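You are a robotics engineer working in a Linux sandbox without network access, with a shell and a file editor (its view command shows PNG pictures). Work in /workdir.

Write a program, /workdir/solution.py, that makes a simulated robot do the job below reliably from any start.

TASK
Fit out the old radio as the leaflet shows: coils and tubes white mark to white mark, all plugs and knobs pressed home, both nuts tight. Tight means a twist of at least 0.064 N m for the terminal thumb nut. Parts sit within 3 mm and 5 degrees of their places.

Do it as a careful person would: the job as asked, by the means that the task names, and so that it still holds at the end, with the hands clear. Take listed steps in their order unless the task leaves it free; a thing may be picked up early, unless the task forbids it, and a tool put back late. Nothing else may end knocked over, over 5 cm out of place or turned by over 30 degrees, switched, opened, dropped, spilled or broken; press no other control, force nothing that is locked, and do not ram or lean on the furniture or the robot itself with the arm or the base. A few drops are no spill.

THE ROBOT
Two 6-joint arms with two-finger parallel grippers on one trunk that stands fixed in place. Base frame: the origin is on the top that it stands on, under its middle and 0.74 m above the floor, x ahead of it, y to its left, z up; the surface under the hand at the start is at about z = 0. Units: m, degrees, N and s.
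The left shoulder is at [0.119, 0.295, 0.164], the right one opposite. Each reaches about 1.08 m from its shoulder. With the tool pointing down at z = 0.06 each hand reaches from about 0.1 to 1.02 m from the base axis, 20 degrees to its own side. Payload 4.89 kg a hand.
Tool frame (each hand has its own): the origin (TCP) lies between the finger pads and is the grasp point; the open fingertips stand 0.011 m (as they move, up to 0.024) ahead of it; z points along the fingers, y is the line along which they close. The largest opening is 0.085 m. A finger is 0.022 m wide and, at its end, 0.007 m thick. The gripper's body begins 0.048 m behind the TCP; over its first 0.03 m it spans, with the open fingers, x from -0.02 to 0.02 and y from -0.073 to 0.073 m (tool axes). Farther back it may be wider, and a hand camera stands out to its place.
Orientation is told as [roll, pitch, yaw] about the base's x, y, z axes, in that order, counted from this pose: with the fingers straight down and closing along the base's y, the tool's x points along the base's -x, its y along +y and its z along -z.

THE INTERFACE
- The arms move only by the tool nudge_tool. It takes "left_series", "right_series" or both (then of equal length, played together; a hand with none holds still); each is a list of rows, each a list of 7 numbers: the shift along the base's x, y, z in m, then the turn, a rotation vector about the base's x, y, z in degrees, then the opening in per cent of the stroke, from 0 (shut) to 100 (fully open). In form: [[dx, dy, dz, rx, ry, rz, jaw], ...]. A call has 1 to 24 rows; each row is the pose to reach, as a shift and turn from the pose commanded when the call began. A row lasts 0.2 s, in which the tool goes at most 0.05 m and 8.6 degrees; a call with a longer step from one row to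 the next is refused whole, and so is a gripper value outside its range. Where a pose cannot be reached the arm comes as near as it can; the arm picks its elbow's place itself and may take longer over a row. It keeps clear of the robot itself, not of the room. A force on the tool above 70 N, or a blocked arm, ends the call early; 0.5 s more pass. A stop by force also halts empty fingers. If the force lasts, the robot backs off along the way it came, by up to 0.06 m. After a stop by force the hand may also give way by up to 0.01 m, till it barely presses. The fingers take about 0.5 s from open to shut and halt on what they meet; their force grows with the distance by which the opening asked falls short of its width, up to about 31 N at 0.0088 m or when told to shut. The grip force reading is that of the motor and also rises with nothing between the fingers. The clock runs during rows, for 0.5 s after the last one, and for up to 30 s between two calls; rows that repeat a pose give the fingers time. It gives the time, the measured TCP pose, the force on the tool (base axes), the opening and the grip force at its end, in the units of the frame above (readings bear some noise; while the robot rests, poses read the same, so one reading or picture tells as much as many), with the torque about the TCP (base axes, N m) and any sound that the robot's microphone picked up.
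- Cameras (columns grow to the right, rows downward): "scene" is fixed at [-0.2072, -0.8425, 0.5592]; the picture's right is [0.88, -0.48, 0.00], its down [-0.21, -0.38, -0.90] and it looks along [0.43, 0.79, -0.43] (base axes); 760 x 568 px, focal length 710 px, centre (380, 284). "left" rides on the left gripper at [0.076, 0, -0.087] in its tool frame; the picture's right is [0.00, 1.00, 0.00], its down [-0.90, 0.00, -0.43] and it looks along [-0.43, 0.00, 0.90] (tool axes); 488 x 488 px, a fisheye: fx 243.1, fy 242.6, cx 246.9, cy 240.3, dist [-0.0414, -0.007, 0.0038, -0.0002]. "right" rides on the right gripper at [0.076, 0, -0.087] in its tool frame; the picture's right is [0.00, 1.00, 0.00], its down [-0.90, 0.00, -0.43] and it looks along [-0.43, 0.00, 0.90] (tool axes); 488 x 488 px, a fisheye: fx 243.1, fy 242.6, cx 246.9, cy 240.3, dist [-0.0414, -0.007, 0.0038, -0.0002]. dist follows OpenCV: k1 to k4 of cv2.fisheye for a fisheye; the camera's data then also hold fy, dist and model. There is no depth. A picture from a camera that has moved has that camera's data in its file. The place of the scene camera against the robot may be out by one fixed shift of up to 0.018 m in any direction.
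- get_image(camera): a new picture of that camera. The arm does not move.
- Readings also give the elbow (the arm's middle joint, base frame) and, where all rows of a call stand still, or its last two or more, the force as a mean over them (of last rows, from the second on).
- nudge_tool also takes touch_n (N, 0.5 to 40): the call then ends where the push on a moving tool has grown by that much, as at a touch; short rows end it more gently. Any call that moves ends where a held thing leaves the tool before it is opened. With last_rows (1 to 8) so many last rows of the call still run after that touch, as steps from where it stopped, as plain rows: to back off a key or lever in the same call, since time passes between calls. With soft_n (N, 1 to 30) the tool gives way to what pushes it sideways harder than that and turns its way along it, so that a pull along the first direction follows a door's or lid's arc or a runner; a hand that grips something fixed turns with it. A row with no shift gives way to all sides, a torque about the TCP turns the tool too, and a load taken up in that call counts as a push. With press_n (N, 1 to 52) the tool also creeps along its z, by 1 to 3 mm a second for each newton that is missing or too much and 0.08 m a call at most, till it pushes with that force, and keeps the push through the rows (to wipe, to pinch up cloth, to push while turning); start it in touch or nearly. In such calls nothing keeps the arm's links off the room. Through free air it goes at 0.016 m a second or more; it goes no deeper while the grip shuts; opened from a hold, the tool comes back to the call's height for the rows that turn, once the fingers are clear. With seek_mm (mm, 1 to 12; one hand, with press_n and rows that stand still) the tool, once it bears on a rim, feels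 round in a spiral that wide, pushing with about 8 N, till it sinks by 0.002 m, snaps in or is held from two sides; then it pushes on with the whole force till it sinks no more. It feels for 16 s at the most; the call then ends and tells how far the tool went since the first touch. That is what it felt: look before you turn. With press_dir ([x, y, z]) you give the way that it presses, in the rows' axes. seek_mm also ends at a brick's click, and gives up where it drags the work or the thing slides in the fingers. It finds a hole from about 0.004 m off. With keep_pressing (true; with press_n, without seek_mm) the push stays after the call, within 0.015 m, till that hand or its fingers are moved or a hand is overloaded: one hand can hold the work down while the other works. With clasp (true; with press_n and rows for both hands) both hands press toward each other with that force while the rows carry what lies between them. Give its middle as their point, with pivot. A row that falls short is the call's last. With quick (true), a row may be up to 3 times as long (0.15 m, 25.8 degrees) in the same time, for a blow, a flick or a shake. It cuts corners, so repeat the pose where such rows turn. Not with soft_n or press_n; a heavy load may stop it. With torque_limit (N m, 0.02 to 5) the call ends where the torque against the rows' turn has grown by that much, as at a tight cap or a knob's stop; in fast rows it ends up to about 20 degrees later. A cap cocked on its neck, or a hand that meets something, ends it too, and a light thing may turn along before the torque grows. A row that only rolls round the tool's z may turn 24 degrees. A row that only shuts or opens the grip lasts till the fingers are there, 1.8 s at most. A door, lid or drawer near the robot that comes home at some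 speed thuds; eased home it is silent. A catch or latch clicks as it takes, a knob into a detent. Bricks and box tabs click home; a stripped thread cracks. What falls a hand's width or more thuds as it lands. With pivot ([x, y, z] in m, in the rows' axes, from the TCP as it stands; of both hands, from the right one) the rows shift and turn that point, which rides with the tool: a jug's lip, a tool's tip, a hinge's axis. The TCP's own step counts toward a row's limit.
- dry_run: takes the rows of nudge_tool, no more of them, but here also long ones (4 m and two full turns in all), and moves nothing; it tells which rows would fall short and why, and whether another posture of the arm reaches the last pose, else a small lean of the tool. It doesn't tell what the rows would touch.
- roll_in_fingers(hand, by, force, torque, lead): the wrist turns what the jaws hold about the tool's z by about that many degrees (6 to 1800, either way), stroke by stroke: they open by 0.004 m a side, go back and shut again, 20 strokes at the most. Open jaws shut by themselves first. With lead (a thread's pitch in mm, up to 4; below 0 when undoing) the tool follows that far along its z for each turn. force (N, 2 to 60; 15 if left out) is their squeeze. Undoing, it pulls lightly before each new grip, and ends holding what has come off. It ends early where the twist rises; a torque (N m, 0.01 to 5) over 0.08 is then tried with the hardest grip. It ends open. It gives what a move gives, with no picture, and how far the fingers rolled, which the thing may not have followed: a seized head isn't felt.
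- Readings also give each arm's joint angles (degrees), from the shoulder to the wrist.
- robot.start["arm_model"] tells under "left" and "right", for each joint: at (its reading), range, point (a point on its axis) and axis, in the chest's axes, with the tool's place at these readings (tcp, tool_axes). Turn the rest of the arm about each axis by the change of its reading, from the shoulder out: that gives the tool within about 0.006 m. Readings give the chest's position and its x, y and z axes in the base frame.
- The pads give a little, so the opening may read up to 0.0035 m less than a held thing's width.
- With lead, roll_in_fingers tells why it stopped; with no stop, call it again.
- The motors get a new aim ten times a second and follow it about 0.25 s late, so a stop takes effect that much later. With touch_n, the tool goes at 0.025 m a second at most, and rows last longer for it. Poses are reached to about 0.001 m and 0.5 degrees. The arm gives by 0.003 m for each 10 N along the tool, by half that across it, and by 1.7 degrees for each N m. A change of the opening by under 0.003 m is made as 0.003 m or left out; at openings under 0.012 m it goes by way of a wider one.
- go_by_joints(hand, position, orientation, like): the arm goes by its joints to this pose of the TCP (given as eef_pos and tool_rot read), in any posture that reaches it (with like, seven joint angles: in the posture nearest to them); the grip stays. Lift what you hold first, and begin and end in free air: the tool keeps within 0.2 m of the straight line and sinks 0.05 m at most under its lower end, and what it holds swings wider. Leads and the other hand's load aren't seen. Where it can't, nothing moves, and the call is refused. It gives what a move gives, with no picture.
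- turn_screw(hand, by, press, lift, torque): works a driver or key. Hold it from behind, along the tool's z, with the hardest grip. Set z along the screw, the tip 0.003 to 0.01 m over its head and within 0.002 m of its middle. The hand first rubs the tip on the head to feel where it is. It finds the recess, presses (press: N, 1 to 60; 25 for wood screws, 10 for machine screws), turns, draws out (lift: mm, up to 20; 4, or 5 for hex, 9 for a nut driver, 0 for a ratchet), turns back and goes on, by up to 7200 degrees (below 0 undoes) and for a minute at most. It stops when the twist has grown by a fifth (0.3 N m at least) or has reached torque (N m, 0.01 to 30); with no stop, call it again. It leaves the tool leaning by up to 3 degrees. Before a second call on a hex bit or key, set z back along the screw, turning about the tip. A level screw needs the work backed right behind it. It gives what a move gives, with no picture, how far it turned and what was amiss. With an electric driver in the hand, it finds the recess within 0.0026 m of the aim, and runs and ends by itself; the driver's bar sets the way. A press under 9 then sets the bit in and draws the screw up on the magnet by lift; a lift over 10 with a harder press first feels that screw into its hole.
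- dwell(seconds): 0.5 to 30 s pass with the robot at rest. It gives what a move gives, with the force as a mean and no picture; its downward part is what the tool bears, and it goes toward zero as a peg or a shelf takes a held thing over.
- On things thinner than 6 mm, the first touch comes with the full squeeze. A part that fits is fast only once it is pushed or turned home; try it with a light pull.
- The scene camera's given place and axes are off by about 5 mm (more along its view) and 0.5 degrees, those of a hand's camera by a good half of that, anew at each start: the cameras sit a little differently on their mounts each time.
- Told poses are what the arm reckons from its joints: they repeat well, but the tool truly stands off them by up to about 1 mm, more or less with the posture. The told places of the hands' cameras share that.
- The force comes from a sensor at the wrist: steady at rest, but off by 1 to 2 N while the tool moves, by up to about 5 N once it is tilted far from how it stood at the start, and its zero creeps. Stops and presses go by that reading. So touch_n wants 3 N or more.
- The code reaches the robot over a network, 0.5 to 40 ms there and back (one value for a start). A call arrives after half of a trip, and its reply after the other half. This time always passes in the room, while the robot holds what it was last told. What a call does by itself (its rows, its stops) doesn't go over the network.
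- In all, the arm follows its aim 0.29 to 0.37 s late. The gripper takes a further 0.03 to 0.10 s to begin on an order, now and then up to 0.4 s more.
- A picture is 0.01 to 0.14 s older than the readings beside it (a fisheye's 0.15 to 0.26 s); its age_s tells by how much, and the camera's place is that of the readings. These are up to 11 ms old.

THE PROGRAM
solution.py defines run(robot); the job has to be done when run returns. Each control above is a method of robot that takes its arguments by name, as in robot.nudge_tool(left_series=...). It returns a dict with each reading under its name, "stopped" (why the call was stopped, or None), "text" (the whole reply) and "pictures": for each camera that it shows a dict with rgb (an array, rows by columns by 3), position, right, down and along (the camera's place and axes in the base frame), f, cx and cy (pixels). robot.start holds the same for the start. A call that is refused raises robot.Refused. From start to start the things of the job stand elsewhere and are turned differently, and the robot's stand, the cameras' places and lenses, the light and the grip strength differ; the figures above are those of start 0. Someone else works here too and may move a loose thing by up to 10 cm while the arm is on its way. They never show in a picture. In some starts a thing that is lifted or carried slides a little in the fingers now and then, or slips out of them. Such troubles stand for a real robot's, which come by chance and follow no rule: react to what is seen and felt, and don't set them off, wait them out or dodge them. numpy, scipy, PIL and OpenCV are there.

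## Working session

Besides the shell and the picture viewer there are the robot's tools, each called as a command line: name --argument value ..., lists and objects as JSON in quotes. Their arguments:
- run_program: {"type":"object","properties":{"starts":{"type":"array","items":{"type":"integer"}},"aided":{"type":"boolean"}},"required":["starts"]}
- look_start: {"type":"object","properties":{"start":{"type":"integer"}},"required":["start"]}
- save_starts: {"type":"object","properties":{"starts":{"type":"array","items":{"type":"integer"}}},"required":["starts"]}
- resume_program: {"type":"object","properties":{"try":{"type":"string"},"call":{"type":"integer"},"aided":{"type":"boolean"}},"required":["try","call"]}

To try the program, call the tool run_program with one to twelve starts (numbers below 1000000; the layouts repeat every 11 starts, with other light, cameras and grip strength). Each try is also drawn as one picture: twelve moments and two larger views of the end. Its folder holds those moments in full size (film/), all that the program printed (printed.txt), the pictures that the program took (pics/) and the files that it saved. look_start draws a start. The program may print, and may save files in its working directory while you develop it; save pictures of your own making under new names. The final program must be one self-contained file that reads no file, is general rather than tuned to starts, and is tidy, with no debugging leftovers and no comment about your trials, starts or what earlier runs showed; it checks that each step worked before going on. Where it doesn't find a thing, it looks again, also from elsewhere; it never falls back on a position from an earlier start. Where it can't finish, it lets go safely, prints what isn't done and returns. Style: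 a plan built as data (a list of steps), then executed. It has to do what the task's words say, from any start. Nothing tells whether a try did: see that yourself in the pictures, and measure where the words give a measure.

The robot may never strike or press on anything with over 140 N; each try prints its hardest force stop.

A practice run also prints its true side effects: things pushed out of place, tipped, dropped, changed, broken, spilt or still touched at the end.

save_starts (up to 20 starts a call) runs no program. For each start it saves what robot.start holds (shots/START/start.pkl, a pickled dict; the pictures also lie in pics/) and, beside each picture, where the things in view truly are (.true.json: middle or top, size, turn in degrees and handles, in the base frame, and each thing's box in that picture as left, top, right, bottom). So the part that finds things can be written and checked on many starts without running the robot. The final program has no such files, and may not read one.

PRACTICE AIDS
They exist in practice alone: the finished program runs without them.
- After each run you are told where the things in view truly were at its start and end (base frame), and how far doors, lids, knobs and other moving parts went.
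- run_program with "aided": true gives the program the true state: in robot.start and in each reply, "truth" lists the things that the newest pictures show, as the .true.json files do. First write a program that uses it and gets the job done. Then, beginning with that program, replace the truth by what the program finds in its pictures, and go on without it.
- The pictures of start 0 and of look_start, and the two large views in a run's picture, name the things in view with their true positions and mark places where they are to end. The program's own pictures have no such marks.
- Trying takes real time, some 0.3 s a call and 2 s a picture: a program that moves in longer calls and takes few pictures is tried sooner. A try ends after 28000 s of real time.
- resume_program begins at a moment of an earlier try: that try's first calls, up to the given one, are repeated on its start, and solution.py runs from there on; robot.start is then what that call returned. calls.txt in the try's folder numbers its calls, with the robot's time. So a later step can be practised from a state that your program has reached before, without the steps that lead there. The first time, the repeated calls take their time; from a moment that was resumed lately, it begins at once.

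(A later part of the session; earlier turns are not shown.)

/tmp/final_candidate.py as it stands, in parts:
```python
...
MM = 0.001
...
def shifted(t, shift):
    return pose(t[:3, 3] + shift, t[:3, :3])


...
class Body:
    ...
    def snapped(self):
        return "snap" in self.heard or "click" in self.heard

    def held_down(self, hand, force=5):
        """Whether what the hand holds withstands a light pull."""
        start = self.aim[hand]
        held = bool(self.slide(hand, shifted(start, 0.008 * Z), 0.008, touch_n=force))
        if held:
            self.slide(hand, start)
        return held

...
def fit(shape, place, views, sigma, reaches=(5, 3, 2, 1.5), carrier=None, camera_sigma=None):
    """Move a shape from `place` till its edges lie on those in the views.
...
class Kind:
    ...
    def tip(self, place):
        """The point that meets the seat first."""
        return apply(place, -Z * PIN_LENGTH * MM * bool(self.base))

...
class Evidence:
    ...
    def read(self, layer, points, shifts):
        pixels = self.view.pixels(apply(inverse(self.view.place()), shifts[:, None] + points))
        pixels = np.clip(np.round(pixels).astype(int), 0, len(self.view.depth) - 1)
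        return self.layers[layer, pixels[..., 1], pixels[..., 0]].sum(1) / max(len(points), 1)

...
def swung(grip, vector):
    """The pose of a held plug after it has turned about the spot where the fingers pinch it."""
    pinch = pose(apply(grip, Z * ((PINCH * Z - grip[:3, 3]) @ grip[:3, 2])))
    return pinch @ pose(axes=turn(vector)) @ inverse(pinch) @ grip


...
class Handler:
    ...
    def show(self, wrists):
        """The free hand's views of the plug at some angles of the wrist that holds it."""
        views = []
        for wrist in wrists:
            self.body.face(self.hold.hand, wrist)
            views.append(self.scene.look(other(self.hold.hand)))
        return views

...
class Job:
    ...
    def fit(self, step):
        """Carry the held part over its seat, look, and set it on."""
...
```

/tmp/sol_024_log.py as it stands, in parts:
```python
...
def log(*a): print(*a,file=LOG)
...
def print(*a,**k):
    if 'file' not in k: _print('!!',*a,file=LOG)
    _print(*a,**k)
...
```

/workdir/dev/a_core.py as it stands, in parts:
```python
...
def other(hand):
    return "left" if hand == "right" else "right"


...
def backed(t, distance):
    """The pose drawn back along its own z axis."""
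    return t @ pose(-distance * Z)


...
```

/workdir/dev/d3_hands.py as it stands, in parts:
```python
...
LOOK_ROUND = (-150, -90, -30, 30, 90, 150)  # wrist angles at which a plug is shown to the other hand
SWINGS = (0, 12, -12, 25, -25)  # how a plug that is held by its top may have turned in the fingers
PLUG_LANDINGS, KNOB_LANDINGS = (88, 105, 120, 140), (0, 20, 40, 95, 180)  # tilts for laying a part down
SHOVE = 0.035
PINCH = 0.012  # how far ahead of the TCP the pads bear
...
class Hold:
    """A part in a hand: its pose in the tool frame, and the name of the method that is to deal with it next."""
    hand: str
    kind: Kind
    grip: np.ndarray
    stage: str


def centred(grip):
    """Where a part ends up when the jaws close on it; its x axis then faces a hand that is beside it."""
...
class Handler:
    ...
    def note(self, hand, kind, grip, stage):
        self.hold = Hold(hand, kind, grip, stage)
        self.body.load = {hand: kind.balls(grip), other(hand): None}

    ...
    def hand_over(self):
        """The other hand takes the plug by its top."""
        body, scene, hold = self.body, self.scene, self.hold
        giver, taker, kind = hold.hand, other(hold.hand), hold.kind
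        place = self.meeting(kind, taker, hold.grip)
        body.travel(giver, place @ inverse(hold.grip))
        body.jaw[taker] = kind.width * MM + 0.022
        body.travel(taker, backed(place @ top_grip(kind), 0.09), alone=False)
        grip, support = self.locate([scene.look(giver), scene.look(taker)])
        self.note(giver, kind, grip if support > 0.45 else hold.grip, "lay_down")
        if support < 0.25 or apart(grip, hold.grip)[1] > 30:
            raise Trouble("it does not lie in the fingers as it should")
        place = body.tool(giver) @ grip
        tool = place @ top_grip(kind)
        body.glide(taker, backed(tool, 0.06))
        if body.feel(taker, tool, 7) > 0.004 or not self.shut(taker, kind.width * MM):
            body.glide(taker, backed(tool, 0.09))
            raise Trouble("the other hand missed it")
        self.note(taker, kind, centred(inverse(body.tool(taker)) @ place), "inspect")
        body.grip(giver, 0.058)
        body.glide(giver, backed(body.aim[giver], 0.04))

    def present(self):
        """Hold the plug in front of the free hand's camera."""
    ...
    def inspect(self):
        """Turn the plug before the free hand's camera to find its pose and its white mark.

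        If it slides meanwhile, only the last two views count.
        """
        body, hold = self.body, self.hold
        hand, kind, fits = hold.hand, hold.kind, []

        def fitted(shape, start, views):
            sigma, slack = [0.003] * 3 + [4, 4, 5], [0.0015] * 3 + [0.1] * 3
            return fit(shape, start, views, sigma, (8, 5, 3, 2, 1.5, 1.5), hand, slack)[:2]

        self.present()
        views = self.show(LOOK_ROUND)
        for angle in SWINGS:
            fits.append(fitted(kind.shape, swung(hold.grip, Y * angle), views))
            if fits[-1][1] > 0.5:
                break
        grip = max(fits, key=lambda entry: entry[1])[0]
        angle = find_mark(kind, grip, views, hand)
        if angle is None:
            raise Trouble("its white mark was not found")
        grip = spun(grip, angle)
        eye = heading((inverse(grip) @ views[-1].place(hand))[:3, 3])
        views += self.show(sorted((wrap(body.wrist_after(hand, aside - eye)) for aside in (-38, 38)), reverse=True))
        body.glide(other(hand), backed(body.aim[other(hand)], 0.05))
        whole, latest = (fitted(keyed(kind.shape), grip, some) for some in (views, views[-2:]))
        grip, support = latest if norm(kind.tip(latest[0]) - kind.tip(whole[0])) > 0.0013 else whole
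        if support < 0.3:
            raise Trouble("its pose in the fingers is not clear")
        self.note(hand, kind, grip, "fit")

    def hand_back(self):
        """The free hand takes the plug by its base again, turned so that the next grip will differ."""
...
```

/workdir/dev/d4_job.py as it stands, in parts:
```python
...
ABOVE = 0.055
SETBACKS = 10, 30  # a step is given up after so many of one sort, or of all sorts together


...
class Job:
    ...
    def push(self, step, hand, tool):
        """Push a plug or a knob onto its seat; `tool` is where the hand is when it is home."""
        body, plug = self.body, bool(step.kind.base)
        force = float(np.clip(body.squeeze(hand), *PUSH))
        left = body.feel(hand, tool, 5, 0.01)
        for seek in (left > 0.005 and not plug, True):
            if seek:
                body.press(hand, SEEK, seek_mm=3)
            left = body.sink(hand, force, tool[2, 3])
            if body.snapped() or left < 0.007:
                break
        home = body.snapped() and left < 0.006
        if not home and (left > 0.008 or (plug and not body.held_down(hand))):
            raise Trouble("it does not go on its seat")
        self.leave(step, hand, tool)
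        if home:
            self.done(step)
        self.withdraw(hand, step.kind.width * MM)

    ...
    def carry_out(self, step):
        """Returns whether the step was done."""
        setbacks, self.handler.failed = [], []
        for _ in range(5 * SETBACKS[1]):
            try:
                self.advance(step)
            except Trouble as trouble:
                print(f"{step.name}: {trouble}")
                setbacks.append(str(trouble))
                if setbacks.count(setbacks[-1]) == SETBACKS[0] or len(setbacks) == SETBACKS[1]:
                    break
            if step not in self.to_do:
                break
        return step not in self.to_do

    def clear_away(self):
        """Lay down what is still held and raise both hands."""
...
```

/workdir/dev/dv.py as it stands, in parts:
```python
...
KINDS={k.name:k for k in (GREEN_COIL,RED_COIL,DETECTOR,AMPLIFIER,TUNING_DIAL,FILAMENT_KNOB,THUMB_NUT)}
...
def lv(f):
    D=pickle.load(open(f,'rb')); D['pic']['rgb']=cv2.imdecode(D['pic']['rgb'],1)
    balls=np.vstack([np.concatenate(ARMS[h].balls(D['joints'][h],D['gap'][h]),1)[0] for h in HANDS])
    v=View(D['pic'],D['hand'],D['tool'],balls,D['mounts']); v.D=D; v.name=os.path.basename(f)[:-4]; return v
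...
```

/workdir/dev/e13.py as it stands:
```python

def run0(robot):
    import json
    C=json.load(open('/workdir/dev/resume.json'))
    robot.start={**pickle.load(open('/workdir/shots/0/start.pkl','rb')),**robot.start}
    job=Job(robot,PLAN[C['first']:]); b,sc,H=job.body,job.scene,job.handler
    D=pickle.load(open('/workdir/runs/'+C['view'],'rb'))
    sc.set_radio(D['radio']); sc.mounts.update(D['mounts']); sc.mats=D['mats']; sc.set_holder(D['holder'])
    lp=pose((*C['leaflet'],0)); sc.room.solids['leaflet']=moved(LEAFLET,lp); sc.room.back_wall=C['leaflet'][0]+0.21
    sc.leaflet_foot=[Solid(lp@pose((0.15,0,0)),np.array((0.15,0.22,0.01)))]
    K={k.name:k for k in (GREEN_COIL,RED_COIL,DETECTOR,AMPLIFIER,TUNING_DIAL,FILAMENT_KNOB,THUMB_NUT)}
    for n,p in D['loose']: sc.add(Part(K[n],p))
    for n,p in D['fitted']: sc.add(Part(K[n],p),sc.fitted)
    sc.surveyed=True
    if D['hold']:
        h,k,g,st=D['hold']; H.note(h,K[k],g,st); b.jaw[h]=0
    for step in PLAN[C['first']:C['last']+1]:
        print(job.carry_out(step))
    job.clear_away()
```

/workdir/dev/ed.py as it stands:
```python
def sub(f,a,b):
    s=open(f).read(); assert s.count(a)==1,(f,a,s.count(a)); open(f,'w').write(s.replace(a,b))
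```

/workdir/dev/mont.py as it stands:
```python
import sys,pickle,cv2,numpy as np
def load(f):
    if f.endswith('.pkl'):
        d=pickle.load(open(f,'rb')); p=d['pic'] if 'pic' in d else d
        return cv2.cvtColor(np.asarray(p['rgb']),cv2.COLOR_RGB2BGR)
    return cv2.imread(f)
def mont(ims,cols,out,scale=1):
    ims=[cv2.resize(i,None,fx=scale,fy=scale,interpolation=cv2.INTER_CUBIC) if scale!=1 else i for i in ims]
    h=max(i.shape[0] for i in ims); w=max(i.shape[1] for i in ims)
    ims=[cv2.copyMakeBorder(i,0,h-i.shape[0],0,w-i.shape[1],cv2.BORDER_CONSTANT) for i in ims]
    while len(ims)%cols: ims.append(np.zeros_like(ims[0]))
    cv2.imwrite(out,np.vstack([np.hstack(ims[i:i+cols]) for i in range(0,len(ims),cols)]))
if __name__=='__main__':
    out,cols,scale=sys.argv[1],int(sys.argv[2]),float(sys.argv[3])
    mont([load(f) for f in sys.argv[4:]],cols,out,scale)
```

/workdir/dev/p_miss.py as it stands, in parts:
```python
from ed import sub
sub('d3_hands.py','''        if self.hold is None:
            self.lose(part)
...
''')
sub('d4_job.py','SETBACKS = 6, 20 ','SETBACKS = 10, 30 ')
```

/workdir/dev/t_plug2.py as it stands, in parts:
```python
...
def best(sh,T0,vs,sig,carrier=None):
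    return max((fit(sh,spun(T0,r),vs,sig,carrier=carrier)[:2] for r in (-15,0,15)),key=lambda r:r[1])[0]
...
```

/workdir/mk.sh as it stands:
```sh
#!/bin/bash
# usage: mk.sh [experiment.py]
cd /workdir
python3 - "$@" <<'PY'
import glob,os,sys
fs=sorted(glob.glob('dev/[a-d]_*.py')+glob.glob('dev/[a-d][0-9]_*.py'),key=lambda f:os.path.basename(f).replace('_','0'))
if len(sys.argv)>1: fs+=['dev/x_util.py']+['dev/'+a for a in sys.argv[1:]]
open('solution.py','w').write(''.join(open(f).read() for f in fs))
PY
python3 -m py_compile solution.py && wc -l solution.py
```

```bash
cd /workdir; cat > dev/t_axial2.py <<'E'
import sys,re; sys.path.insert(0,'/workdir/dev')
from dv import *
from multiprocessing import Pool
def one(run):
    L=open(f'/workdir/runs/{run}/log.txt').read().split('\n'); out=[]; cur=[]
    for l in L:
        w=l.split()
        if len(w)>2 and w[1]=='inspect.show.look' and w[2]=='IMG': cur.append(int(w[0]))
        elif len(w)>1 and w[0]=='fit' and w[1]=='inspect.fitted' and len(cur)==6:
            vs=[lv(f'/workdir/runs/{run}/v/{n:04d}.pkl') for n in cur]; h,k,g,st=vs[0].D['hold']; kind=KINDS[k]; cur=[]
            def F(s): return fit(kind.shape,s,vs,[0.003]*3+[4,4,5],(8,5,3,2,1.5,1.5),h,[0.0015]*3+[0.1]*3)[:2]
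            t=time.time(); best=max((F(swung(g,Y*a)) for a in (0,12,-12)),key=lambda e:e[1]); t=(time.time()-t)/3
            row=[]
            for s in (-14,-11,-8,-5,-3,3,5,8,11):
                r,sup=F(shifted(best[0],s*MM*Z)); row.append((s,sup,(kind.tip(r)-kind.tip(best[0]))[2]*1000))
            out.append((run,k,best[1],(best[0][2,3]*1000-kind.hold),t,row))
        elif 'IMG' in l or l.startswith('   hold'): cur=[] if 'inspect.show' not in l else cur
    return out
if __name__=='__main__':
    runs=sorted(d for d in os.listdir('/workdir/runs') if os.path.exists(f'/workdir/runs/{d}/log.txt') and d[:3] in ('024','025','020'))
    R=[r for o in Pool(8).map(one,runs) for r in o]; pickle.dump(R,open('/tmp/axial2.pkl','wb')); print(len(runs),len(R))
    for name in ('coil','tube'):
        Q=[r for r in R if name in r[1]]; P=lambda x:np.round(np.percentile(x,[0,5,50,95,100]),2) if len(x) else None
        print(name,len(Q),'right sup',P([r[2] for r in Q]),'depth',P([r[3] for r in Q]),'time',P([r[4] for r in Q]))
        for i in range(9):
            wrong=[(r[5][i][1],r[5][i][1]-r[2]) for r in Q if abs(r[5][i][2])>2]
            print('  start',Q[0][5][i][0],'wrong',len(wrong),'sup',P([w[0] for w in wrong]),'diff',P([w[1] for w in wrong]))
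E
time python3 dev/t_axial2.py; grep -l "does not go on its seat" runs/02[0-8]*/log.txt | while read f; do grep -B8 "does not go on its seat" $f | grep -c "snap\|click" | sed "s|^|$f |"; done
```

```text
29 181
coil 60 right sup [0.52 0.57 0.67 0.75 0.78] depth [-1.83 -1.06  0.55  1.6   1.99] time [0.24 0.25 0.31 0.35 0.36]
  start -14 wrong 60 sup [0.3  0.33 0.41 0.45 0.47] diff [-0.33 -0.32 -0.27 -0.19 -0.17]
  start -11 wrong 60 sup [0.31 0.38 0.45 0.49 0.52] diff [-0.3  -0.28 -0.24 -0.16 -0.14]
  start -8 wrong 60 sup [0.37 0.4  0.47 0.52 0.54] diff [-0.26 -0.25 -0.21 -0.14 -0.13]
  start -5 wrong 5 sup [0.38 0.4  0.46 0.54 0.56] diff [-0.23 -0.22 -0.18 -0.05 -0.03]
  start -3 wrong 0 sup None diff None
  start 3 wrong 0 sup None diff None
  start 5 wrong 0 sup None diff None
  start 8 wrong 44 sup [0.34 0.38 0.46 0.51 0.52] diff [-0.29 -0.28 -0.24 -0.15 -0.1 ]
  start 11 wrong 60 sup [0.3  0.34 0.41 0.45 0.47] diff [-0.34 -0.32 -0.27 -0.21 -0.17]
tube 121 right sup [0.5  0.56 0.65 0.71 0.74] depth [-1.82 -0.71  0.75  1.96  2.8 ] time [0.16 0.18 0.29 0.33 0.34]
  start -14 wrong 121 sup [0.29 0.32 0.36 0.41 0.42] diff [-0.35 -0.33 -0.28 -0.21 -0.17]
  start -11 wrong 121 sup [0.3  0.32 0.36 0.4  0.42] diff [-0.35 -0.33 -0.28 -0.2  -0.16]
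  start -8 wrong 121 sup [0.28 0.32 0.37 0.43 0.46] diff [-0.37 -0.33 -0.27 -0.2  -0.16]
  start -5 wrong 2 sup [0.36 0.37 0.41 0.45 0.46] diff [-0.18 -0.18 -0.17 -0.15 -0.15]
  start -3 wrong 0 sup None diff None
  start 3 wrong 0 sup None diff None
  start 5 wrong 1 sup [0.48 0.48 0.48 0.48 0.48] diff [-0.02 -0.02 -0.02 -0.02 -0.02]
  start 8 wrong 95 sup [0.25 0.31 0.37 0.47 0.68] diff [-0.37 -0.34 -0.27 -0.13 -0.  ]
  start 11 wrong 121 sup [0.23 0.29 0.32 0.38 0.48] diff [-0.43 -0.39 -0.32 -0.23 -0.02]
runs/020_start61/log.txt 0
runs/024_start72/log.txt 0
runs/024_start74/log.txt 0
runs/024_start78/log.txt 0
runs/025_start70/log.txt 0
real	1m32.292s
user	3m1.473s
sys	0m1.182s
```

```bash
cd /workdir/dev; grep -n "def backed" -A3 a_core.py; cat > /tmp/ed1.py <<'E'
from ed import sub
f='d3_hands.py'
sub(f,'''SWINGS = (0, 12, -12, 25, -25)  # how a plug that is held by its top may have turned in the fingers
''','''SWINGS = (0, 12, -12, 25, -25)  # how a plug that is held by its top may have turned in the fingers
SLIDES = (0, 0.008, -0.008, 0.016)  # and how far it may have slid out of them
''')
sub(f,'''    stage: str

''','''    stage: str
    inspections: int = 0

''')
sub(f,'''        If it slides meanwhile, only the last two views count.
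        """
        body, hold = self.body, self.hold
        hand, kind, fits = hold.hand, hold.kind, []
''','''        If it slides meanwhile, only the last two views count. It is gripped anew where it has slid
        far out, and after two inspections in vain.
        """
        body, hold = self.body, self.hold
        hand, kind, fits = hold.hand, hold.kind, []
        hold.inspections += 1
        hold.stage = "inspect" if hold.inspections % 2 else "hand_back"
''')
sub(f,'''            fits.append(fitted(kind.shape, swung(hold.grip, Y * angle), views))
            if fits[-1][1] > 0.5:
                break
        grip = max(fits, key=lambda entry: entry[1])[0]
        angle''','''            fits += [fitted(kind.shape, swung(backed(hold.grip, slide), Y * angle), views) for slide in SLIDES]
            grip, support = max(fits, key=lambda entry: entry[1])
            if support > 0.55:
                hold.grip = grip
                break
        angle''')
sub(f,'''        self.note(hand, kind, grip, "fit")

    def hand_back''','''        self.note(hand, kind, grip, "fit" if grip[2, 3] < kind.hold * MM + 0.008 else "hand_back")

    def hand_back''')
sub(f,'''        giver, taker, kind = hold.hand, other(hold.hand), hold.kind
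        self.present()
''','''        giver, taker, kind = hold.hand, other(hold.hand), hold.kind
        hold.stage = "inspect"
        self.present()
''')
f='d4_job.py'
sub(f,'''        if not home and (left > 0.008 or (plug and not body.held_down(hand))):
''','''        entered = body.snapped() or left < 0.008
        if not home and not (entered and (not plug or body.held_down(hand))):
''')
E
PYTHONPATH=. python3 /tmp/ed1.py; sed -i 's/h,k,g,st=D\[.hold.\]; H.note(h,K\[k\],g,st)/h,k,g,st=D["hold"]; H.note(h,K[k],g,C.get("stage",st))/' e13.py; grep -n stage e13.py; echo '{"view":"028_start104/v/0120.pkl","first":0,"last":0,"leaflet":[0.464,-0.136],"stage":"inspect"}' > resume.json; cd ..; ./mk.sh h_log.py e13.py
```

```text
98:def backed(t, distance):
99-    """The pose drawn back along its own z axis."""
100-    return t @ pose(-distance * Z)
101-
16:        h,k,g,st=D["hold"]; H.note(h,K[k],g,C.get("stage",st)); b.jaw[h]=0
2499 solution.py
```

resume_program --try "027_start104" --call 131 --aided false

```text
start 104: the program ran to its end; ended at 306 s after 96 calls; force stops 0; side effects: none; picture: runs/029_start104/film.png
truly, at the start (base frame, m): breadboard radio middle [0.263, -0.09, 0.033], turned -90.0 degrees; green radio coil middle [0.379, 0.36, 0.017], turned -161.0 degrees; red radio coil middle [0.142, 0.162, 0.017], turned 176.0 degrees; detector tube middle [0.11, -0.011, 0.017], turned 168.0 degrees; amplifier tube middle [0.486, 0.171, 0.017], turned 96.0 degrees; amplifier tube middle [0.313, 0.121, 0.017], turned 107.0 degrees; amplifier tube middle [0.223, 0.378, 0.017], turned 2.0 degrees; tuning dial middle [0.238, -0.529, 0.013], turned 101.0 degrees; tuning dial middle [0.338, -0.341, 0.013], turned 58.0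 degrees; filament knob middle [0.396, -0.076, 0.013], turned -166.0 degrees; terminal thumb nut middle [0.36, -0.445, 0.006], turned -81.0 degrees; terminal thumb nut middle [0.124, -0.192, 0.006], turned 20.0 degrees; leaflet middle [0.551, -0.136, 0.133], turned -88.0 degrees; tube holder middle [0.283, 0.205, 0.01], turned -90.0 degrees
truly, at the end (base frame, m): breadboard radio middle [0.262, -0.09, 0.033], turned -90.0 degrees; green radio coil middle [0.314, 0.05, 0.068], turned -90.0 degrees; red radio coil middle [0.142, 0.162, 0.017], turned 176.0 degrees; detector tube middle [0.11, -0.011, 0.017], turned 168.0 degrees; amplifier tube middle [0.486, 0.171, 0.017], turned 96.0 degrees; amplifier tube middle [0.313, 0.121, 0.017], turned 107.0 degrees; amplifier tube middle [0.223, 0.378, 0.017], turned 2.0 degrees; tuning dial middle [0.238, -0.529, 0.013], turned 101.0 degrees; tuning dial middle [0.338, -0.341, 0.013], turned 58.0 degrees; filament knob middle [0.396, -0.076, 0.013], turned -166.0 degrees; terminal thumb nut middle [0.36, -0.445, 0.006], turned -81.0 degrees; terminal thumb nut middle [0.124, -0.192, 0.006], turned 20.0 degrees; leaflet middle [0.551, -0.136, 0.133], turned -88.0 degrees; tube holder middle [0.283, 0.205, 0.01], turned -90.0 degrees
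green coil in socket 1: it does not go on its seat
True
wall 201 sim 306.2 calls 96
```

```bash
cd /workdir; grep "hold\|   fit \|!!\|home tool\|push\|hand_back" runs/029_start104/log.txt | cut -c1-170
```

```text
   hold right green coil inspect [-0.1, 0.4, 53.0] axis [-0.002, -0.01, -1.0] x -76.8
   fit inspect.fitted sup 0.42 d [-0.8, -5.9, -1.4] [-4.4, 0.7, 0.0] cam [-0.6, 0.42, -0.09, -0.0, -0.01, 0.01]
   fit inspect.fitted sup 0.61 d [-1.2, -6.7, 0.1] [-4.8, 1.5, 0.0] cam [-0.49, 0.66, -1.48, 0.03, -0.02, 0.02]
   fit inspect.fitted sup 0.35 d [-0.5, -4.4, -1.2] [-3.1, 0.5, -0.0] cam [-0.69, -0.37, 1.47, 0.01, -0.01, 0.01]
   fit inspect.fitted sup 0.59 d [-1.2, -6.7, 6.5] [-4.6, 1.0, -0.0] cam [-0.51, -0.67, -2.4, 0.03, -0.01, 0.01]
   fit inspect.<genexpr>.fitted sup 0.63 d [0.0, -0.0, 0.1] [0.0, 0.1, 1.8] cam [-0.51, 0.81, -1.77, 0.03, -0.01, 0.01]
   fit inspect.<genexpr>.fitted sup 0.68 d [-0.1, -0.4, -0.1] [0.2, 0.2, 1.2] cam [-0.09, 0.56, -1.11, -0.0, -0.0, -0.0]
   hold right green coil fit [6.1, 3.2, 60.7] axis [-0.077, -0.054, -0.996] x -66.6
   fit fit.refit_radio sup 0.66 d [-0.5, -1.2, -0.2] [0.0, -0.0, 0.2] cam 
   fit fit.check_grip.refit sup 0.57 d [1.5, 1.2, -0.5] [1.1, -1.7, 0.0] cam 
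   home tool [313.9, 49.1, 101.9]
41 fit.push.feel r t=220.8 [313.6, 48.6, 116.7] [-1.1, -4.1, -66.4] F [-0.2, 0.1, 0.6] g 34.8 25.7 {'touch_n': 5} STOP stopped in row 5 (right hand): the force on the too
42 fit.push.sink.press.rest r t=223.9 [313.9, 49.6, 116.4] [-0.3, -3.7, -66.5] F [-1.5, -0.5, 25.3] g 34.8 26.1 {'press_n': 26.1, 'press_dir': [0, 0, -1], 'soft_n': 2}   
43 fit.push.sink.press r t=224.7 [313.3, 48.1, 116.3] [-0.7, -3.8, -66.5] F [1.5, 2.0, 2.2] g 34.8 26.2    
44 fit.push.press.rest r t=242.0 [313.5, 51.4, 115.7] [-1.2, -4.2, -67.7] F [-2.5, -0.4, 7.6] g 34.8 26.4 {'press_n': 9, 'press_dir': [0, 0, -1], 'seek_mm': 3}   the righ
45 fit.push.press r t=242.8 [314.0, 50.8, 115.6] [-0.8, -4.2, -66.7] F [0.9, -0.2, 1.2] g 34.8 26.1    
46 fit.push.sink.press.rest r t=245.8 [313.4, 51.7, 115.2] [-0.8, -4.1, -66.6] F [-1.5, -0.1, 24.2] g 34.8 26.1 {'press_n': 26.1, 'press_dir': [0, 0, -1], 'soft_n': 2}   
47 fit.push.sink.press r t=246.7 [312.3, 50.6, 115.5] [-1.3, -4.0, -66.6] F [1.4, 1.0, 3.0] g 34.8 25.9    
!! green coil in socket 1: it does not go on its seat
   fit inspect.fitted sup 0.55 d [0.7, 0.4, 0.4] [0.1, -0.3, 0.0] cam [-0.31, 0.62, -1.48, 0.01, -0.01, 0.01]
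   fit inspect.fitted sup 0.33 d [0.9, 0.2, 1.4] [-0.6, -0.6, 0.0] cam [-0.18, 0.25, -1.34, -0.0, -0.0, -0.0]
   fit inspect.fitted sup 0.38 d [0.8, 0.3, -0.5] [-0.1, -0.7, 0.0] cam [-0.25, 0.61, -0.95, -0.01, -0.0, 0.0]
   fit inspect.fitted sup 0.27 d [0.5, -0.4, 0.5] [-1.9, 0.4, 0.0] cam [0.42, 0.1, -0.52, -0.0, -0.0, 0.01]
   fit inspect.<genexpr>.fitted sup 0.57 d [0.2, -0.2, 0.2] [-0.1, 0.1, -2.0] cam [-0.43, 0.87, -2.1, 0.01, -0.01, 0.01]
   fit inspect.<genexpr>.fitted sup 0.67 d [0.4, -0.3, -0.3] [0.1, -0.5, -1.9] cam [-0.46, 0.52, -0.93, -0.0, -0.0, -0.0]
   hold right green coil fit [6.0, 0.5, 60.2] axis [-0.072, -0.013, -0.997] x -56.6
   fit fit.refit_radio sup 0.77 d [0.3, 0.1, -0.0] [-0.0, 0.0, 0.1] cam 
   fit fit.check_grip.refit sup 0.58 d [0.7, -0.2, -0.3] [-0.1, -1.1, -0.0] cam 
   home tool [314.7, 49.1, 101.3]
88 fit.push.feel r t=294.2 [314.7, 49.8, 112.2] [-0.8, -4.3, -56.5] F [0.2, -0.7, 1.0] g 34.8 26.0 {'touch_n': 5} STOP stopped in row 8 (right hand): the force on the too
89 fit.push.sink.press.rest r t=297.2 [314.6, 49.8, 102.9] [-0.7, -4.3, -56.4] F [-0.5, -2.6, 26.0] g 34.8 26.1 {'press_n': 25.5, 'press_dir': [0, 0, -1], 'soft_n': 2}  s
90 fit.push.sink.press r t=298.1 [314.3, 49.6, 102.9] [-0.5, -4.3, -56.4] F [4.4, 3.5, 1.0] g 34.8 26.1    
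91 fit.push.withdraw.grip.rest r t=299.9 [314.3, 49.5, 102.9] [-0.4, -4.3, -56.4] F [0.5, -0.1, 0.1] g 44.8 0.1    
92 fit.push.withdraw.glide r t=301.4 [313.3, 48.1, 166.7] [-1.3, -4.3, -56.3] F [0.4, -0.5, -0.5] g 44.8 0.0    
!! True
```

```bash
cd /workdir; cat > dev/e15.py <<'E'

_fm=find_mark; _cnt=[0]
def find_mark(*a):
    _cnt[0]+=1
    return None if _cnt[0]<=2 else _fm(*a)
E
./mk.sh h_log.py e13.py e15.py
```

```text
2504 solution.py
```

resume_program --try "027_start104" --call 131 --aided false

```text
start 104: the program ran to its end; ended at 288 s after 111 calls; force stops 0; side effects: none; picture: runs/030_start104/film.png
truly, at the start (base frame, m): breadboard radio middle [0.263, -0.09, 0.033], turned -90.0 degrees; green radio coil middle [0.379, 0.36, 0.017], turned -161.0 degrees; red radio coil middle [0.142, 0.162, 0.017], turned 176.0 degrees; detector tube middle [0.11, -0.011, 0.017], turned 168.0 degrees; amplifier tube middle [0.486, 0.171, 0.017], turned 96.0 degrees; amplifier tube middle [0.313, 0.121, 0.017], turned 107.0 degrees; amplifier tube middle [0.223, 0.378, 0.017], turned 2.0 degrees; tuning dial middle [0.238, -0.529, 0.013], turned 101.0 degrees; tuning dial middle [0.338, -0.341, 0.013], turned 58.0 degrees; filament knob middle [0.396, -0.076, 0.013], turned -166.0 degrees; terminal thumb nut middle [0.36, -0.445, 0.006], turned -81.0 degrees; terminal thumb nut middle [0.124, -0.192, 0.006], turned 20.0 degrees; leaflet middle [0.551, -0.136, 0.133], turned -88.0 degrees; tube holder middle [0.283, 0.205, 0.01], turned -90.0 degrees
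truly, at the end (base frame, m): breadboard radio middle [0.263, -0.09, 0.033], turned -90.0 degrees; green radio coil middle [0.315, 0.05, 0.068], turned -90.0 degrees; red radio coil middle [0.142, 0.162, 0.017], turned 176.0 degrees; detector tube middle [0.11, -0.011, 0.017], turned 168.0 degrees; amplifier tube middle [0.486, 0.171, 0.017], turned 96.0 degrees; amplifier tube middle [0.313, 0.121, 0.017], turned 107.0 degrees; amplifier tube middle [0.223, 0.378, 0.017], turned 2.0 degrees; tuning dial middle [0.238, -0.529, 0.013], turned 101.0 degrees; tuning dial middle [0.338, -0.341, 0.013], turned 58.0 degrees; filament knob middle [0.396, -0.076, 0.013], turned -166.0 degrees; terminal thumb nut middle [0.36, -0.445, 0.006], turned -81.0 degrees; terminal thumb nut middle [0.124, -0.192, 0.006], turned 20.0 degrees; leaflet middle [0.551, -0.136, 0.133], turned -88.0 degrees; tube holder middle [0.283, 0.205, 0.01], turned -90.0 degrees
green coil in socket 1: its white mark was not found
green coil in socket 1: its white mark was not found
True
wall 133 sim 287.5 calls 111
```

```bash
cd /workdir; grep "   hold\|!!\|home tool\|push\|hand_back\|locate" runs/030_start104/log.txt | cut -c1-150
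```

```text
   hold right green coil inspect [-0.1, 0.4, 53.0] axis [-0.002, -0.01, -1.0] x -76.8
!! green coil in socket 1: its white mark was not found
!! green coil in socket 1: its white mark was not found
45 hand_back.present.travel.drive l t=216.7 [336.4, 34.5, 240.6] [-0.2, -43.6, -95.3] F [1.7, -0.7, 0.8] g 85.1 0.2    
46 hand_back.face.spin r t=218.9 [329.2, -38.3, 238.8] [41.4, -18.2, 19.2] F [-1.0, 0.9, 1.1] g 34.8 25.7    
47 hand_back.grip.rest l t=220.4 [336.4, 34.5, 240.6] [-0.2, -43.6, -95.3] F [1.9, -0.5, 1.0] g 55.1 0.0    
48 hand_back.feel l t=222.8 [323.3, 4.7, 210.3] [-0.2, -44.5, -83.9] F [3.0, -0.5, 1.6] g 55.1 0.1 {'touch_n': 7}   
49 hand_back.shut.grip.rest l t=224.3 [323.8, 4.9, 210.2] [-0.2, -44.4, -83.7] F [2.9, -0.4, 1.0] g 31.4 25.2    
   hold left green coil hand_over [9.1, 0.0, 10.3] axis [-1.0, -0.0, -0.003] x 0.0
50 hand_back.grip.rest r t=225.7 [329.2, -38.3, 239.0] [41.5, -18.2, 19.1] F [-0.9, 0.9, 1.0] g 58.8 0.0    
51 hand_back.glide r t=227.3 [328.8, -101.8, 302.5] [41.6, -18.2, 19.0] F [-0.9, 1.3, 0.8] g 58.8 0.1    
   fit hand_over.locate.refit sup 0.63 d [-3.6, -0.4, 0.3] [-0.2, 3.5, 0.0] cam 
   hold left green coil lay_down [8.7, 0.4, 13.9] axis [-0.998, -0.003, -0.063] x 0.1
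   hold right green coil inspect [0.2, 0.0, 54.9] axis [-0.0, -0.0, -1.0] x 0.0
   hold right green coil fit [-1.2, 0.9, 54.9] axis [0.031, -0.028, -0.999] x -7.1
   home tool [315.5, 50.5, 95.5]
103 fit.push.feel r t=276.0 [315.6, 50.5, 108.7] [-1.6, 1.8, -7.1] F [0.8, -0.5, 0.6] g 34.8 26.2 {'touch_n': 5} STOP stopped in row 6 (right hand): t
104 fit.push.sink.press.rest r t=279.0 [316.0, 50.5, 96.7] [-1.5, 2.0, -8.3] F [-0.7, -2.6, 26.1] g 35.9 24.2 {'press_n': 26.0, 'press_dir': [0, 0, -1
105 fit.push.sink.press r t=279.9 [315.1, 49.7, 96.9] [-1.6, 2.2, -8.3] F [2.9, 2.8, 0.2] g 34.8 26.0    
106 fit.push.withdraw.grip.rest r t=281.3 [314.7, 49.5, 96.6] [-2.0, 2.0, -8.3] F [0.3, -0.3, 0.0] g 44.4 0.1    
107 fit.push.withdraw.glide r t=282.8 [314.4, 49.2, 161.4] [-2.0, 2.0, -8.3] F [0.7, -0.2, -0.4] g 44.8 0.1    
!! True
```

```bash
cd /workdir; for d in runs/02[4-7]_start*; do grep -v "fitted out\|^wall\|Not done" $d/printed.txt | sort | uniq -c | sed "s|^|${d#runs/} |"; done | cut -c1-190
```

```text
024_start70       1 amplifier tube in socket 6: it is no longer where it was seen
024_start70       5 amplifier tube in socket 6: the fingers did not get it
024_start71       1 amplifier tube in socket 6: the fingers did not get it
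024_start72       1 The tuning dial has slipped out of the left hand.
024_start72       1 amplifier tube in socket 5: it does not go on its seat
024_start72       1 tuning dial on shaft 2: the fingers did not get it
024_start72       1 tuning dial on shaft 2: the left hand has lost its hold
024_start74       1 red coil in socket 3: it does not go on its seat
024_start78       2 amplifier tube in socket 6: it does not go on its seat
024_start78       1 detector tube in socket 4: it does not go on its seat
024_start78       1 tuning dial on shaft 2: the right hand fell short of its aim
024_start79       1 tuning dial on shaft 1: it is no longer where it was seen
024_start80       1 tuning dial on shaft 2: the fingers did not get it
024_start84       2 The thumb nut has slipped out of the left hand.
024_start84       1 thumb nut on terminal 2: its thread does not catch, so it is turned over
024_start84       1 thumb nut on terminal 2: the fingers did not get it
024_start84       2 thumb nut on terminal 2: the left hand has lost its hold
025_start70       2 The thumb nut has slipped out of the left hand.
025_start70       1 The thumb nut has slipped out of the right hand.
025_start70       2 amplifier tube in socket 6: the fingers did not get it
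025_start70       1 green coil in socket 1: it does not go on its seat
025_start70       2 thumb nut on terminal 1: its thread does not catch, so it is turned over
025_start70       1 thumb nut on terminal 1: the fingers did not get it
025_start70       2 thumb nut on terminal 1: the left hand has lost its hold
025_start70       1 thumb nut on terminal 1: the right hand has lost its hold
025_start71       1 amplifier tube in socket 6: it is no longer where it was seen
025_start71       1 amplifier tube in socket 6: the fingers did not get it
025_start82       1 amplifier tube in socket 6: the fingers did not get it
025_start82       1 filament knob on shaft 3: the fingers did not get it
026_start86       1 detector tube in socket 4: there is no room for the fingers
026_start88       1 The thumb nut has slipped out of the right hand.
026_start88       1 thumb nut on terminal 1: its thread does not catch, so it is turned over
026_start88       1 thumb nut on terminal 1: the right hand has lost its hold
026_start89       1 tuning dial on shaft 2: the fingers did not get it
026_start89       1 tuning dial on shaft 2: the right hand fell short of its aim
026_start90       1 amplifier tube in socket 5: there is no room for the fingers
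026_start90       7 tuning dial on shaft 2: it is no longer where it was seen
026_start90       1 tuning dial on shaft 2: the fingers did not get it
026_start91       1 thumb nut on terminal 2: the fingers did not get it
026_start92       1 amplifier tube in socket 6: the fingers did not get it
026_start93       1 amplifier tube in socket 6: the fingers did not get it
026_start93       1 detector tube in socket 4: it does not go on its seat
026_start94       1 tuning dial on shaft 1: it is no longer where it was seen
026_start95       1 amplifier tube in socket 2: it does not go on its seat
026_start97       1 amplifier tube in socket 5: it does not go on its seat
027_start100       1 detector tube in socket 4: it does not go on its seat
027_start100       1 green coil in socket 1: it does not go on its seat
027_start100       1 tuning dial on shaft 2: the right hand fell short of its aim
027_start101       1 thumb nut on terminal 2: the left arm finds no free way to [ 0.14  -0.276  0.091]
027_start101       1 tuning dial on shaft 1: it is no longer where it was seen
027_start102       1 thumb nut on terminal 2: the fingers did not get it
027_start104       1 green coil in socket 1: it does not go on its seat
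027_start104      10 green coil in socket 1: its white mark was not found
027_start107       1 tuning dial on shaft 2: it is no longer where it was seen
027_start107       2 tuning dial on shaft 2: the left hand fell short of its aim
027_start108       1 The thumb nut has slipped out of the right hand.
027_start108       1 filament knob on shaft 3: the fingers did not get it
027_start108       1 thumb nut on terminal 2: the right hand has lost its hold
027_start90       1 amplifier tube in socket 5: there is no room for the fingers
027_start90       1 amplifier tube in socket 6: it does not go on its seat
027_start98       1 green coil in socket 1: it does not lie in the fingers as it should
027_start99       1 amplifier tube in socket 6: it does not go on its seat
```

```bash
cd /workdir; grep -n -B5 -A9 "fell short" runs/024_start78/log.txt | cut -c1-420 | grep -v "   fit "; grep -l "fell short" runs/*/log.txt
```

```text
730-619 fetch.pick.settle.glide r t=780.1 [235.8, -399.9, 87.0] [0.0, -15.0, 149.9] F [1.3, -1.4, 0.3] g 50.4 0.0    
731-620 fetch.pick.settle.glide r t=781.0 [234.1, -398.8, 81.8] [0.0, -15.1, 149.9] F [0.6, -1.3, 1.0] g 50.4 0.2    
732-621 fetch.pick.settle.glide r t=781.9 [233.4, -398.2, 78.9] [0.0, -15.0, 149.9] F [0.4, -1.2, 0.0] g 50.4 0.1    
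733-622 fetch.pick.feel r t=783.2 [231.7, -397.5, 70.9] [0.0, -15.1, 149.9] F [0.9, -0.8, 0.2] g 50.4 0.0 {'touch_n': 6}   right hand out of reach, approached as far as the arm can: row 3 (row 3: the arm would meet the robot's body; short by 0.007 m and 0.0 degrees)
734:!! tuning dial on shaft 2: the right hand fell short of its aim
735-   grasp tuning dial right INDIRECT at [218.3, -389.8, 12.0] tilt 28 w 33.7 spare 0.016
736-624 fetch.pick.approach.approach.travel.drive r t=786.3 [254.3, -369.2, 93.1] [0.2, -27.7, -149.9] F [-0.3, -2.2, 0.6] g 50.4 0.1    
737-625 fetch.pick.approach.approach.look.rest r t=787.2 [254.2, -369.2, 93.1] [0.2, -27.6, -149.9] F [0.0, -2.5, 0.5] g 50.4 0.1    
738-626 fetch.pick.approach.approach.look IMG right
740-627 fetch.pick.settle.glide r t=788.1 [249.1, -372.3, 82.9] [0.2, -27.6, -149.9] F [0.1, -1.8, 0.8] g 50.4 0.1    
741-628 fetch.pick.settle.glide r t=789.0 [247.2, -372.4, 77.9] [0.0, -28.3, -149.8] F [0.4, -1.9, 0.7] g 50.4 0.0    
742-629 fetch.pick.settle.glide r t=789.9 [245.8, -374.8, 75.1] [0.0, -28.3, -149.8] F [0.3, -2.0, 0.8] g 50.4 0.0    
743-630 fetch.pick.feel r t=792.5 [227.1, -385.6, 35.7] [-0.4, -27.9, -150.2] F [1.0, -1.6, 1.2] g 50.4 0.0 {'touch_n': 6}   
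runs/012_start23/log.txt
runs/017_start45/log.txt
runs/017_start52/log.txt
runs/018_start56/log.txt
runs/020_start62/log.txt
runs/020_start63/log.txt
runs/020_start67/log.txt
runs/024_start78/log.txt
```

```bash
cd /workdir/dev; cat > /tmp/ed2.py <<'E'
from ed import sub
f='d4_job.py'
sub(f,'''SETBACKS = 10, 30  # a step is given up after so many of one sort, or of all sorts together
''','''AFRESH = 4, 7  # after so many setbacks of one sort the part is laid down and the step is begun afresh
SETBACKS = 10, 30  # a step is given up after so many of one sort, or of all sorts together
''')
sub(f,'''                if setbacks.count(setbacks[-1]) == SETBACKS[0] or len(setbacks) == SETBACKS[1]:
                    break
''','''                repeats = setbacks.count(setbacks[-1])
                if repeats == SETBACKS[0] or len(setbacks) == SETBACKS[1]:
                    break
                if repeats in AFRESH and not self.seated:
                    self.clear_away()
''')
E
PYTHONPATH=. python3 /tmp/ed2.py; sed -i 's/_cnt\[0\]<=2/_cnt[0]<=4/' e15.py; cd ..; ./mk.sh h_log.py e13.py e15.py
```

```text
2508 solution.py
```

resume_program --try "027_start104" --call 131 --aided false

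```text
start 104: the program ran to its end; ended at 380 s after 192 calls; force stops 0; side effects: none; picture: runs/031_start104/film.png
truly, at the start (base frame, m): breadboard radio middle [0.263, -0.09, 0.033], turned -90.0 degrees; green radio coil middle [0.379, 0.36, 0.017], turned -161.0 degrees; red radio coil middle [0.142, 0.162, 0.017], turned 176.0 degrees; detector tube middle [0.11, -0.011, 0.017], turned 168.0 degrees; amplifier tube middle [0.486, 0.171, 0.017], turned 96.0 degrees; amplifier tube middle [0.313, 0.121, 0.017], turned 107.0 degrees; amplifier tube middle [0.223, 0.378, 0.017], turned 2.0 degrees; tuning dial middle [0.238, -0.529, 0.013], turned 101.0 degrees; tuning dial middle [0.338, -0.341, 0.013], turned 58.0 degrees; filament knob middle [0.396, -0.076, 0.013], turned -166.0 degrees; terminal thumb nut middle [0.36, -0.445, 0.006], turned -81.0 degrees; terminal thumb nut middle [0.124, -0.192, 0.006], turned 20.0 degrees; leaflet middle [0.551, -0.136, 0.133], turned -88.0 degrees; tube holder middle [0.283, 0.205, 0.01], turned -90.0 degrees
truly, at the end (base frame, m): breadboard radio middle [0.263, -0.09, 0.033], turned -90.0 degrees; green radio coil middle [0.315, 0.05, 0.068], turned -90.0 degrees; red radio coil middle [0.142, 0.162, 0.017], turned 176.0 degrees; detector tube middle [0.11, -0.011, 0.017], turned 168.0 degrees; amplifier tube middle [0.486, 0.171, 0.017], turned 96.0 degrees; amplifier tube middle [0.313, 0.121, 0.017], turned 107.0 degrees; amplifier tube middle [0.223, 0.378, 0.017], turned 2.0 degrees; tuning dial middle [0.238, -0.529, 0.013], turned 101.0 degrees; tuning dial middle [0.338, -0.341, 0.013], turned 58.0 degrees; filament knob middle [0.396, -0.076, 0.013], turned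 -166.0 degrees; terminal thumb nut middle [0.36, -0.445, 0.006], turned -81.0 degrees; terminal thumb nut middle [0.124, -0.192, 0.006], turned 20.0 degrees; leaflet middle [0.551, -0.136, 0.133], turned -88.0 degrees; tube holder middle [0.283, 0.205, 0.01], turned -90.0 degrees
green coil in socket 1: its white mark was not found
green coil in socket 1: its white mark was not found
green coil in socket 1: its white mark was not found
green coil in socket 1: its white mark was not found
True
wall 263 sim 380.3 calls 192
```

```bash
cd /workdir; grep "   hold\|!!\|home tool\|push\|lay_down\|grasp\|park" runs/031_start104/log.txt | cut -c1-150
```

```text
   hold right green coil inspect [-0.1, 0.4, 53.0] axis [-0.002, -0.01, -1.0] x -76.8
!! green coil in socket 1: its white mark was not found
!! green coil in socket 1: its white mark was not found
   hold left green coil hand_over [9.0, 0.0, 11.0] axis [-1.0, -0.0, 0.0] x -180.0
   hold left green coil lay_down [9.0, 0.5, 12.5] axis [-1.0, -0.003, -0.03] x 0.1
   hold right green coil inspect [0.7, 0.0, 55.0] axis [-0.002, -0.0, -1.0] x 0.0
!! green coil in socket 1: its white mark was not found
!! green coil in socket 1: its white mark was not found
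   hold left green coil hand_over [9.4, 0.0, 10.9] axis [-1.0, 0.0, -0.003] x -0.0
116 clear_away.lay_down.travel.drive l t=291.5 [470.0, 203.9, 116.9] [0.0, -1.8, -90.0] F [-0.3, -0.6, 0.1] g 31.1 25.0    
117 clear_away.lay_down l t=296.7 [469.9, 293.4, 48.3] [0.0, -1.9, -90.0] F [-0.5, -0.1, 0.7] g 31.1 24.9 {'touch_n': 18}   
118 clear_away.lay_down.feel l t=299.2 [470.4, 294.2, 27.6] [0.2, -2.3, -90.0] F [-0.2, 2.2, 9.0] g 31.1 25.3 {'touch_n': 12}   
119 clear_away.lay_down.let_go.grip.rest l t=301.2 [470.5, 294.2, 27.6] [0.2, -2.4, -90.0] F [0.0, -0.2, 0.8] g 47.4 0.1    
120 clear_away.lay_down.glide l t=302.7 [469.8, 293.8, 90.1] [0.1, -1.9, -90.0] F [0.1, -0.2, -0.3] g 47.4 0.1    
122 clear_away.park.drive l t=305.1 [520.9, 202.6, 347.1] [0.1, 0.2, -102.0] F [-0.3, 0.1, -0.1] g 46.6 0.0    
124 clear_away.park.drive r t=307.4 [520.8, -202.9, 347.8] [-0.6, 0.0, 33.6] F [0.2, -0.3, -0.1] g 58.8 0.1    
   grasp green coil left direct at [470.0, 270.0, 16.9] tilt 2 w 31.5 spare 0.016
   hold left green coil hand_over [8.5, 0.0, 10.6] axis [-1.0, -0.0, 0.004] x -180.0
   hold left green coil lay_down [7.6, 0.3, 10.8] axis [-1.0, 0.003, 0.002] x -179.9
   hold right green coil inspect [0.3, 0.0, 54.9] axis [0.003, -0.0, -1.0] x 0.0
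   hold right green coil fit [4.2, 0.6, 55.4] axis [-0.066, -0.005, -0.998] x 57.0
   home tool [315.4, 50.2, 96.6]
184 fit.push.feel r t=368.4 [315.4, 50.2, 107.0] [-0.2, -3.6, 56.8] F [0.1, -0.6, 1.0] g 34.8 25.9 {'touch_n': 5} STOP stopped in row 8 (right hand): 
185 fit.push.sink.press.rest r t=371.4 [315.6, 51.1, 97.1] [-0.3, -4.3, 56.7] F [0.0, -2.0, 27.9] g 35.9 24.7 {'press_n': 26.4, 'press_dir': [0, 0, -1
186 fit.push.sink.press r t=372.3 [315.5, 50.5, 97.7] [-0.5, -4.0, 56.8] F [3.6, 2.0, 2.3] g 34.8 25.7    
187 fit.push.withdraw.grip.rest r t=374.1 [315.4, 50.5, 97.7] [-0.5, -4.0, 56.7] F [0.0, -0.5, 0.4] g 44.4 0.1    
188 fit.push.withdraw.glide r t=375.6 [314.5, 50.0, 161.8] [-0.5, -4.0, 56.7] F [0.5, -0.7, -0.2] g 44.4 0.1    
!! True
190 _run_module_as_main._run_code.clear_away.park.drive l t=377.4 [521.1, 202.3, 345.8] [0.0, 0.0, -86.1] F [-0.6, 0.6, 0.8] g 85.1 0.0    
192 _run_module_as_main._run_code.clear_away.park.drive r t=380.3 [520.4, -203.6, 345.9] [0.5, 0.1, 20.0] F [0.0, -0.3, 0.1] g 44.4 0.2    
```

```bash
cd /workdir; ./mk.sh; md5sum solution.py; awk 'length>120' solution.py | wc -l; python3 -m pyflakes solution.py 2>&1 | head; grep -n "open(\|pickle\|truth" solution.py | head; cp solution.py dev/old/final_032.py
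```

```text
2364 solution.py
3f574dab533c9fb5068a50cbd86843d9  solution.py
0
python3.13: No module named pyflakes
```

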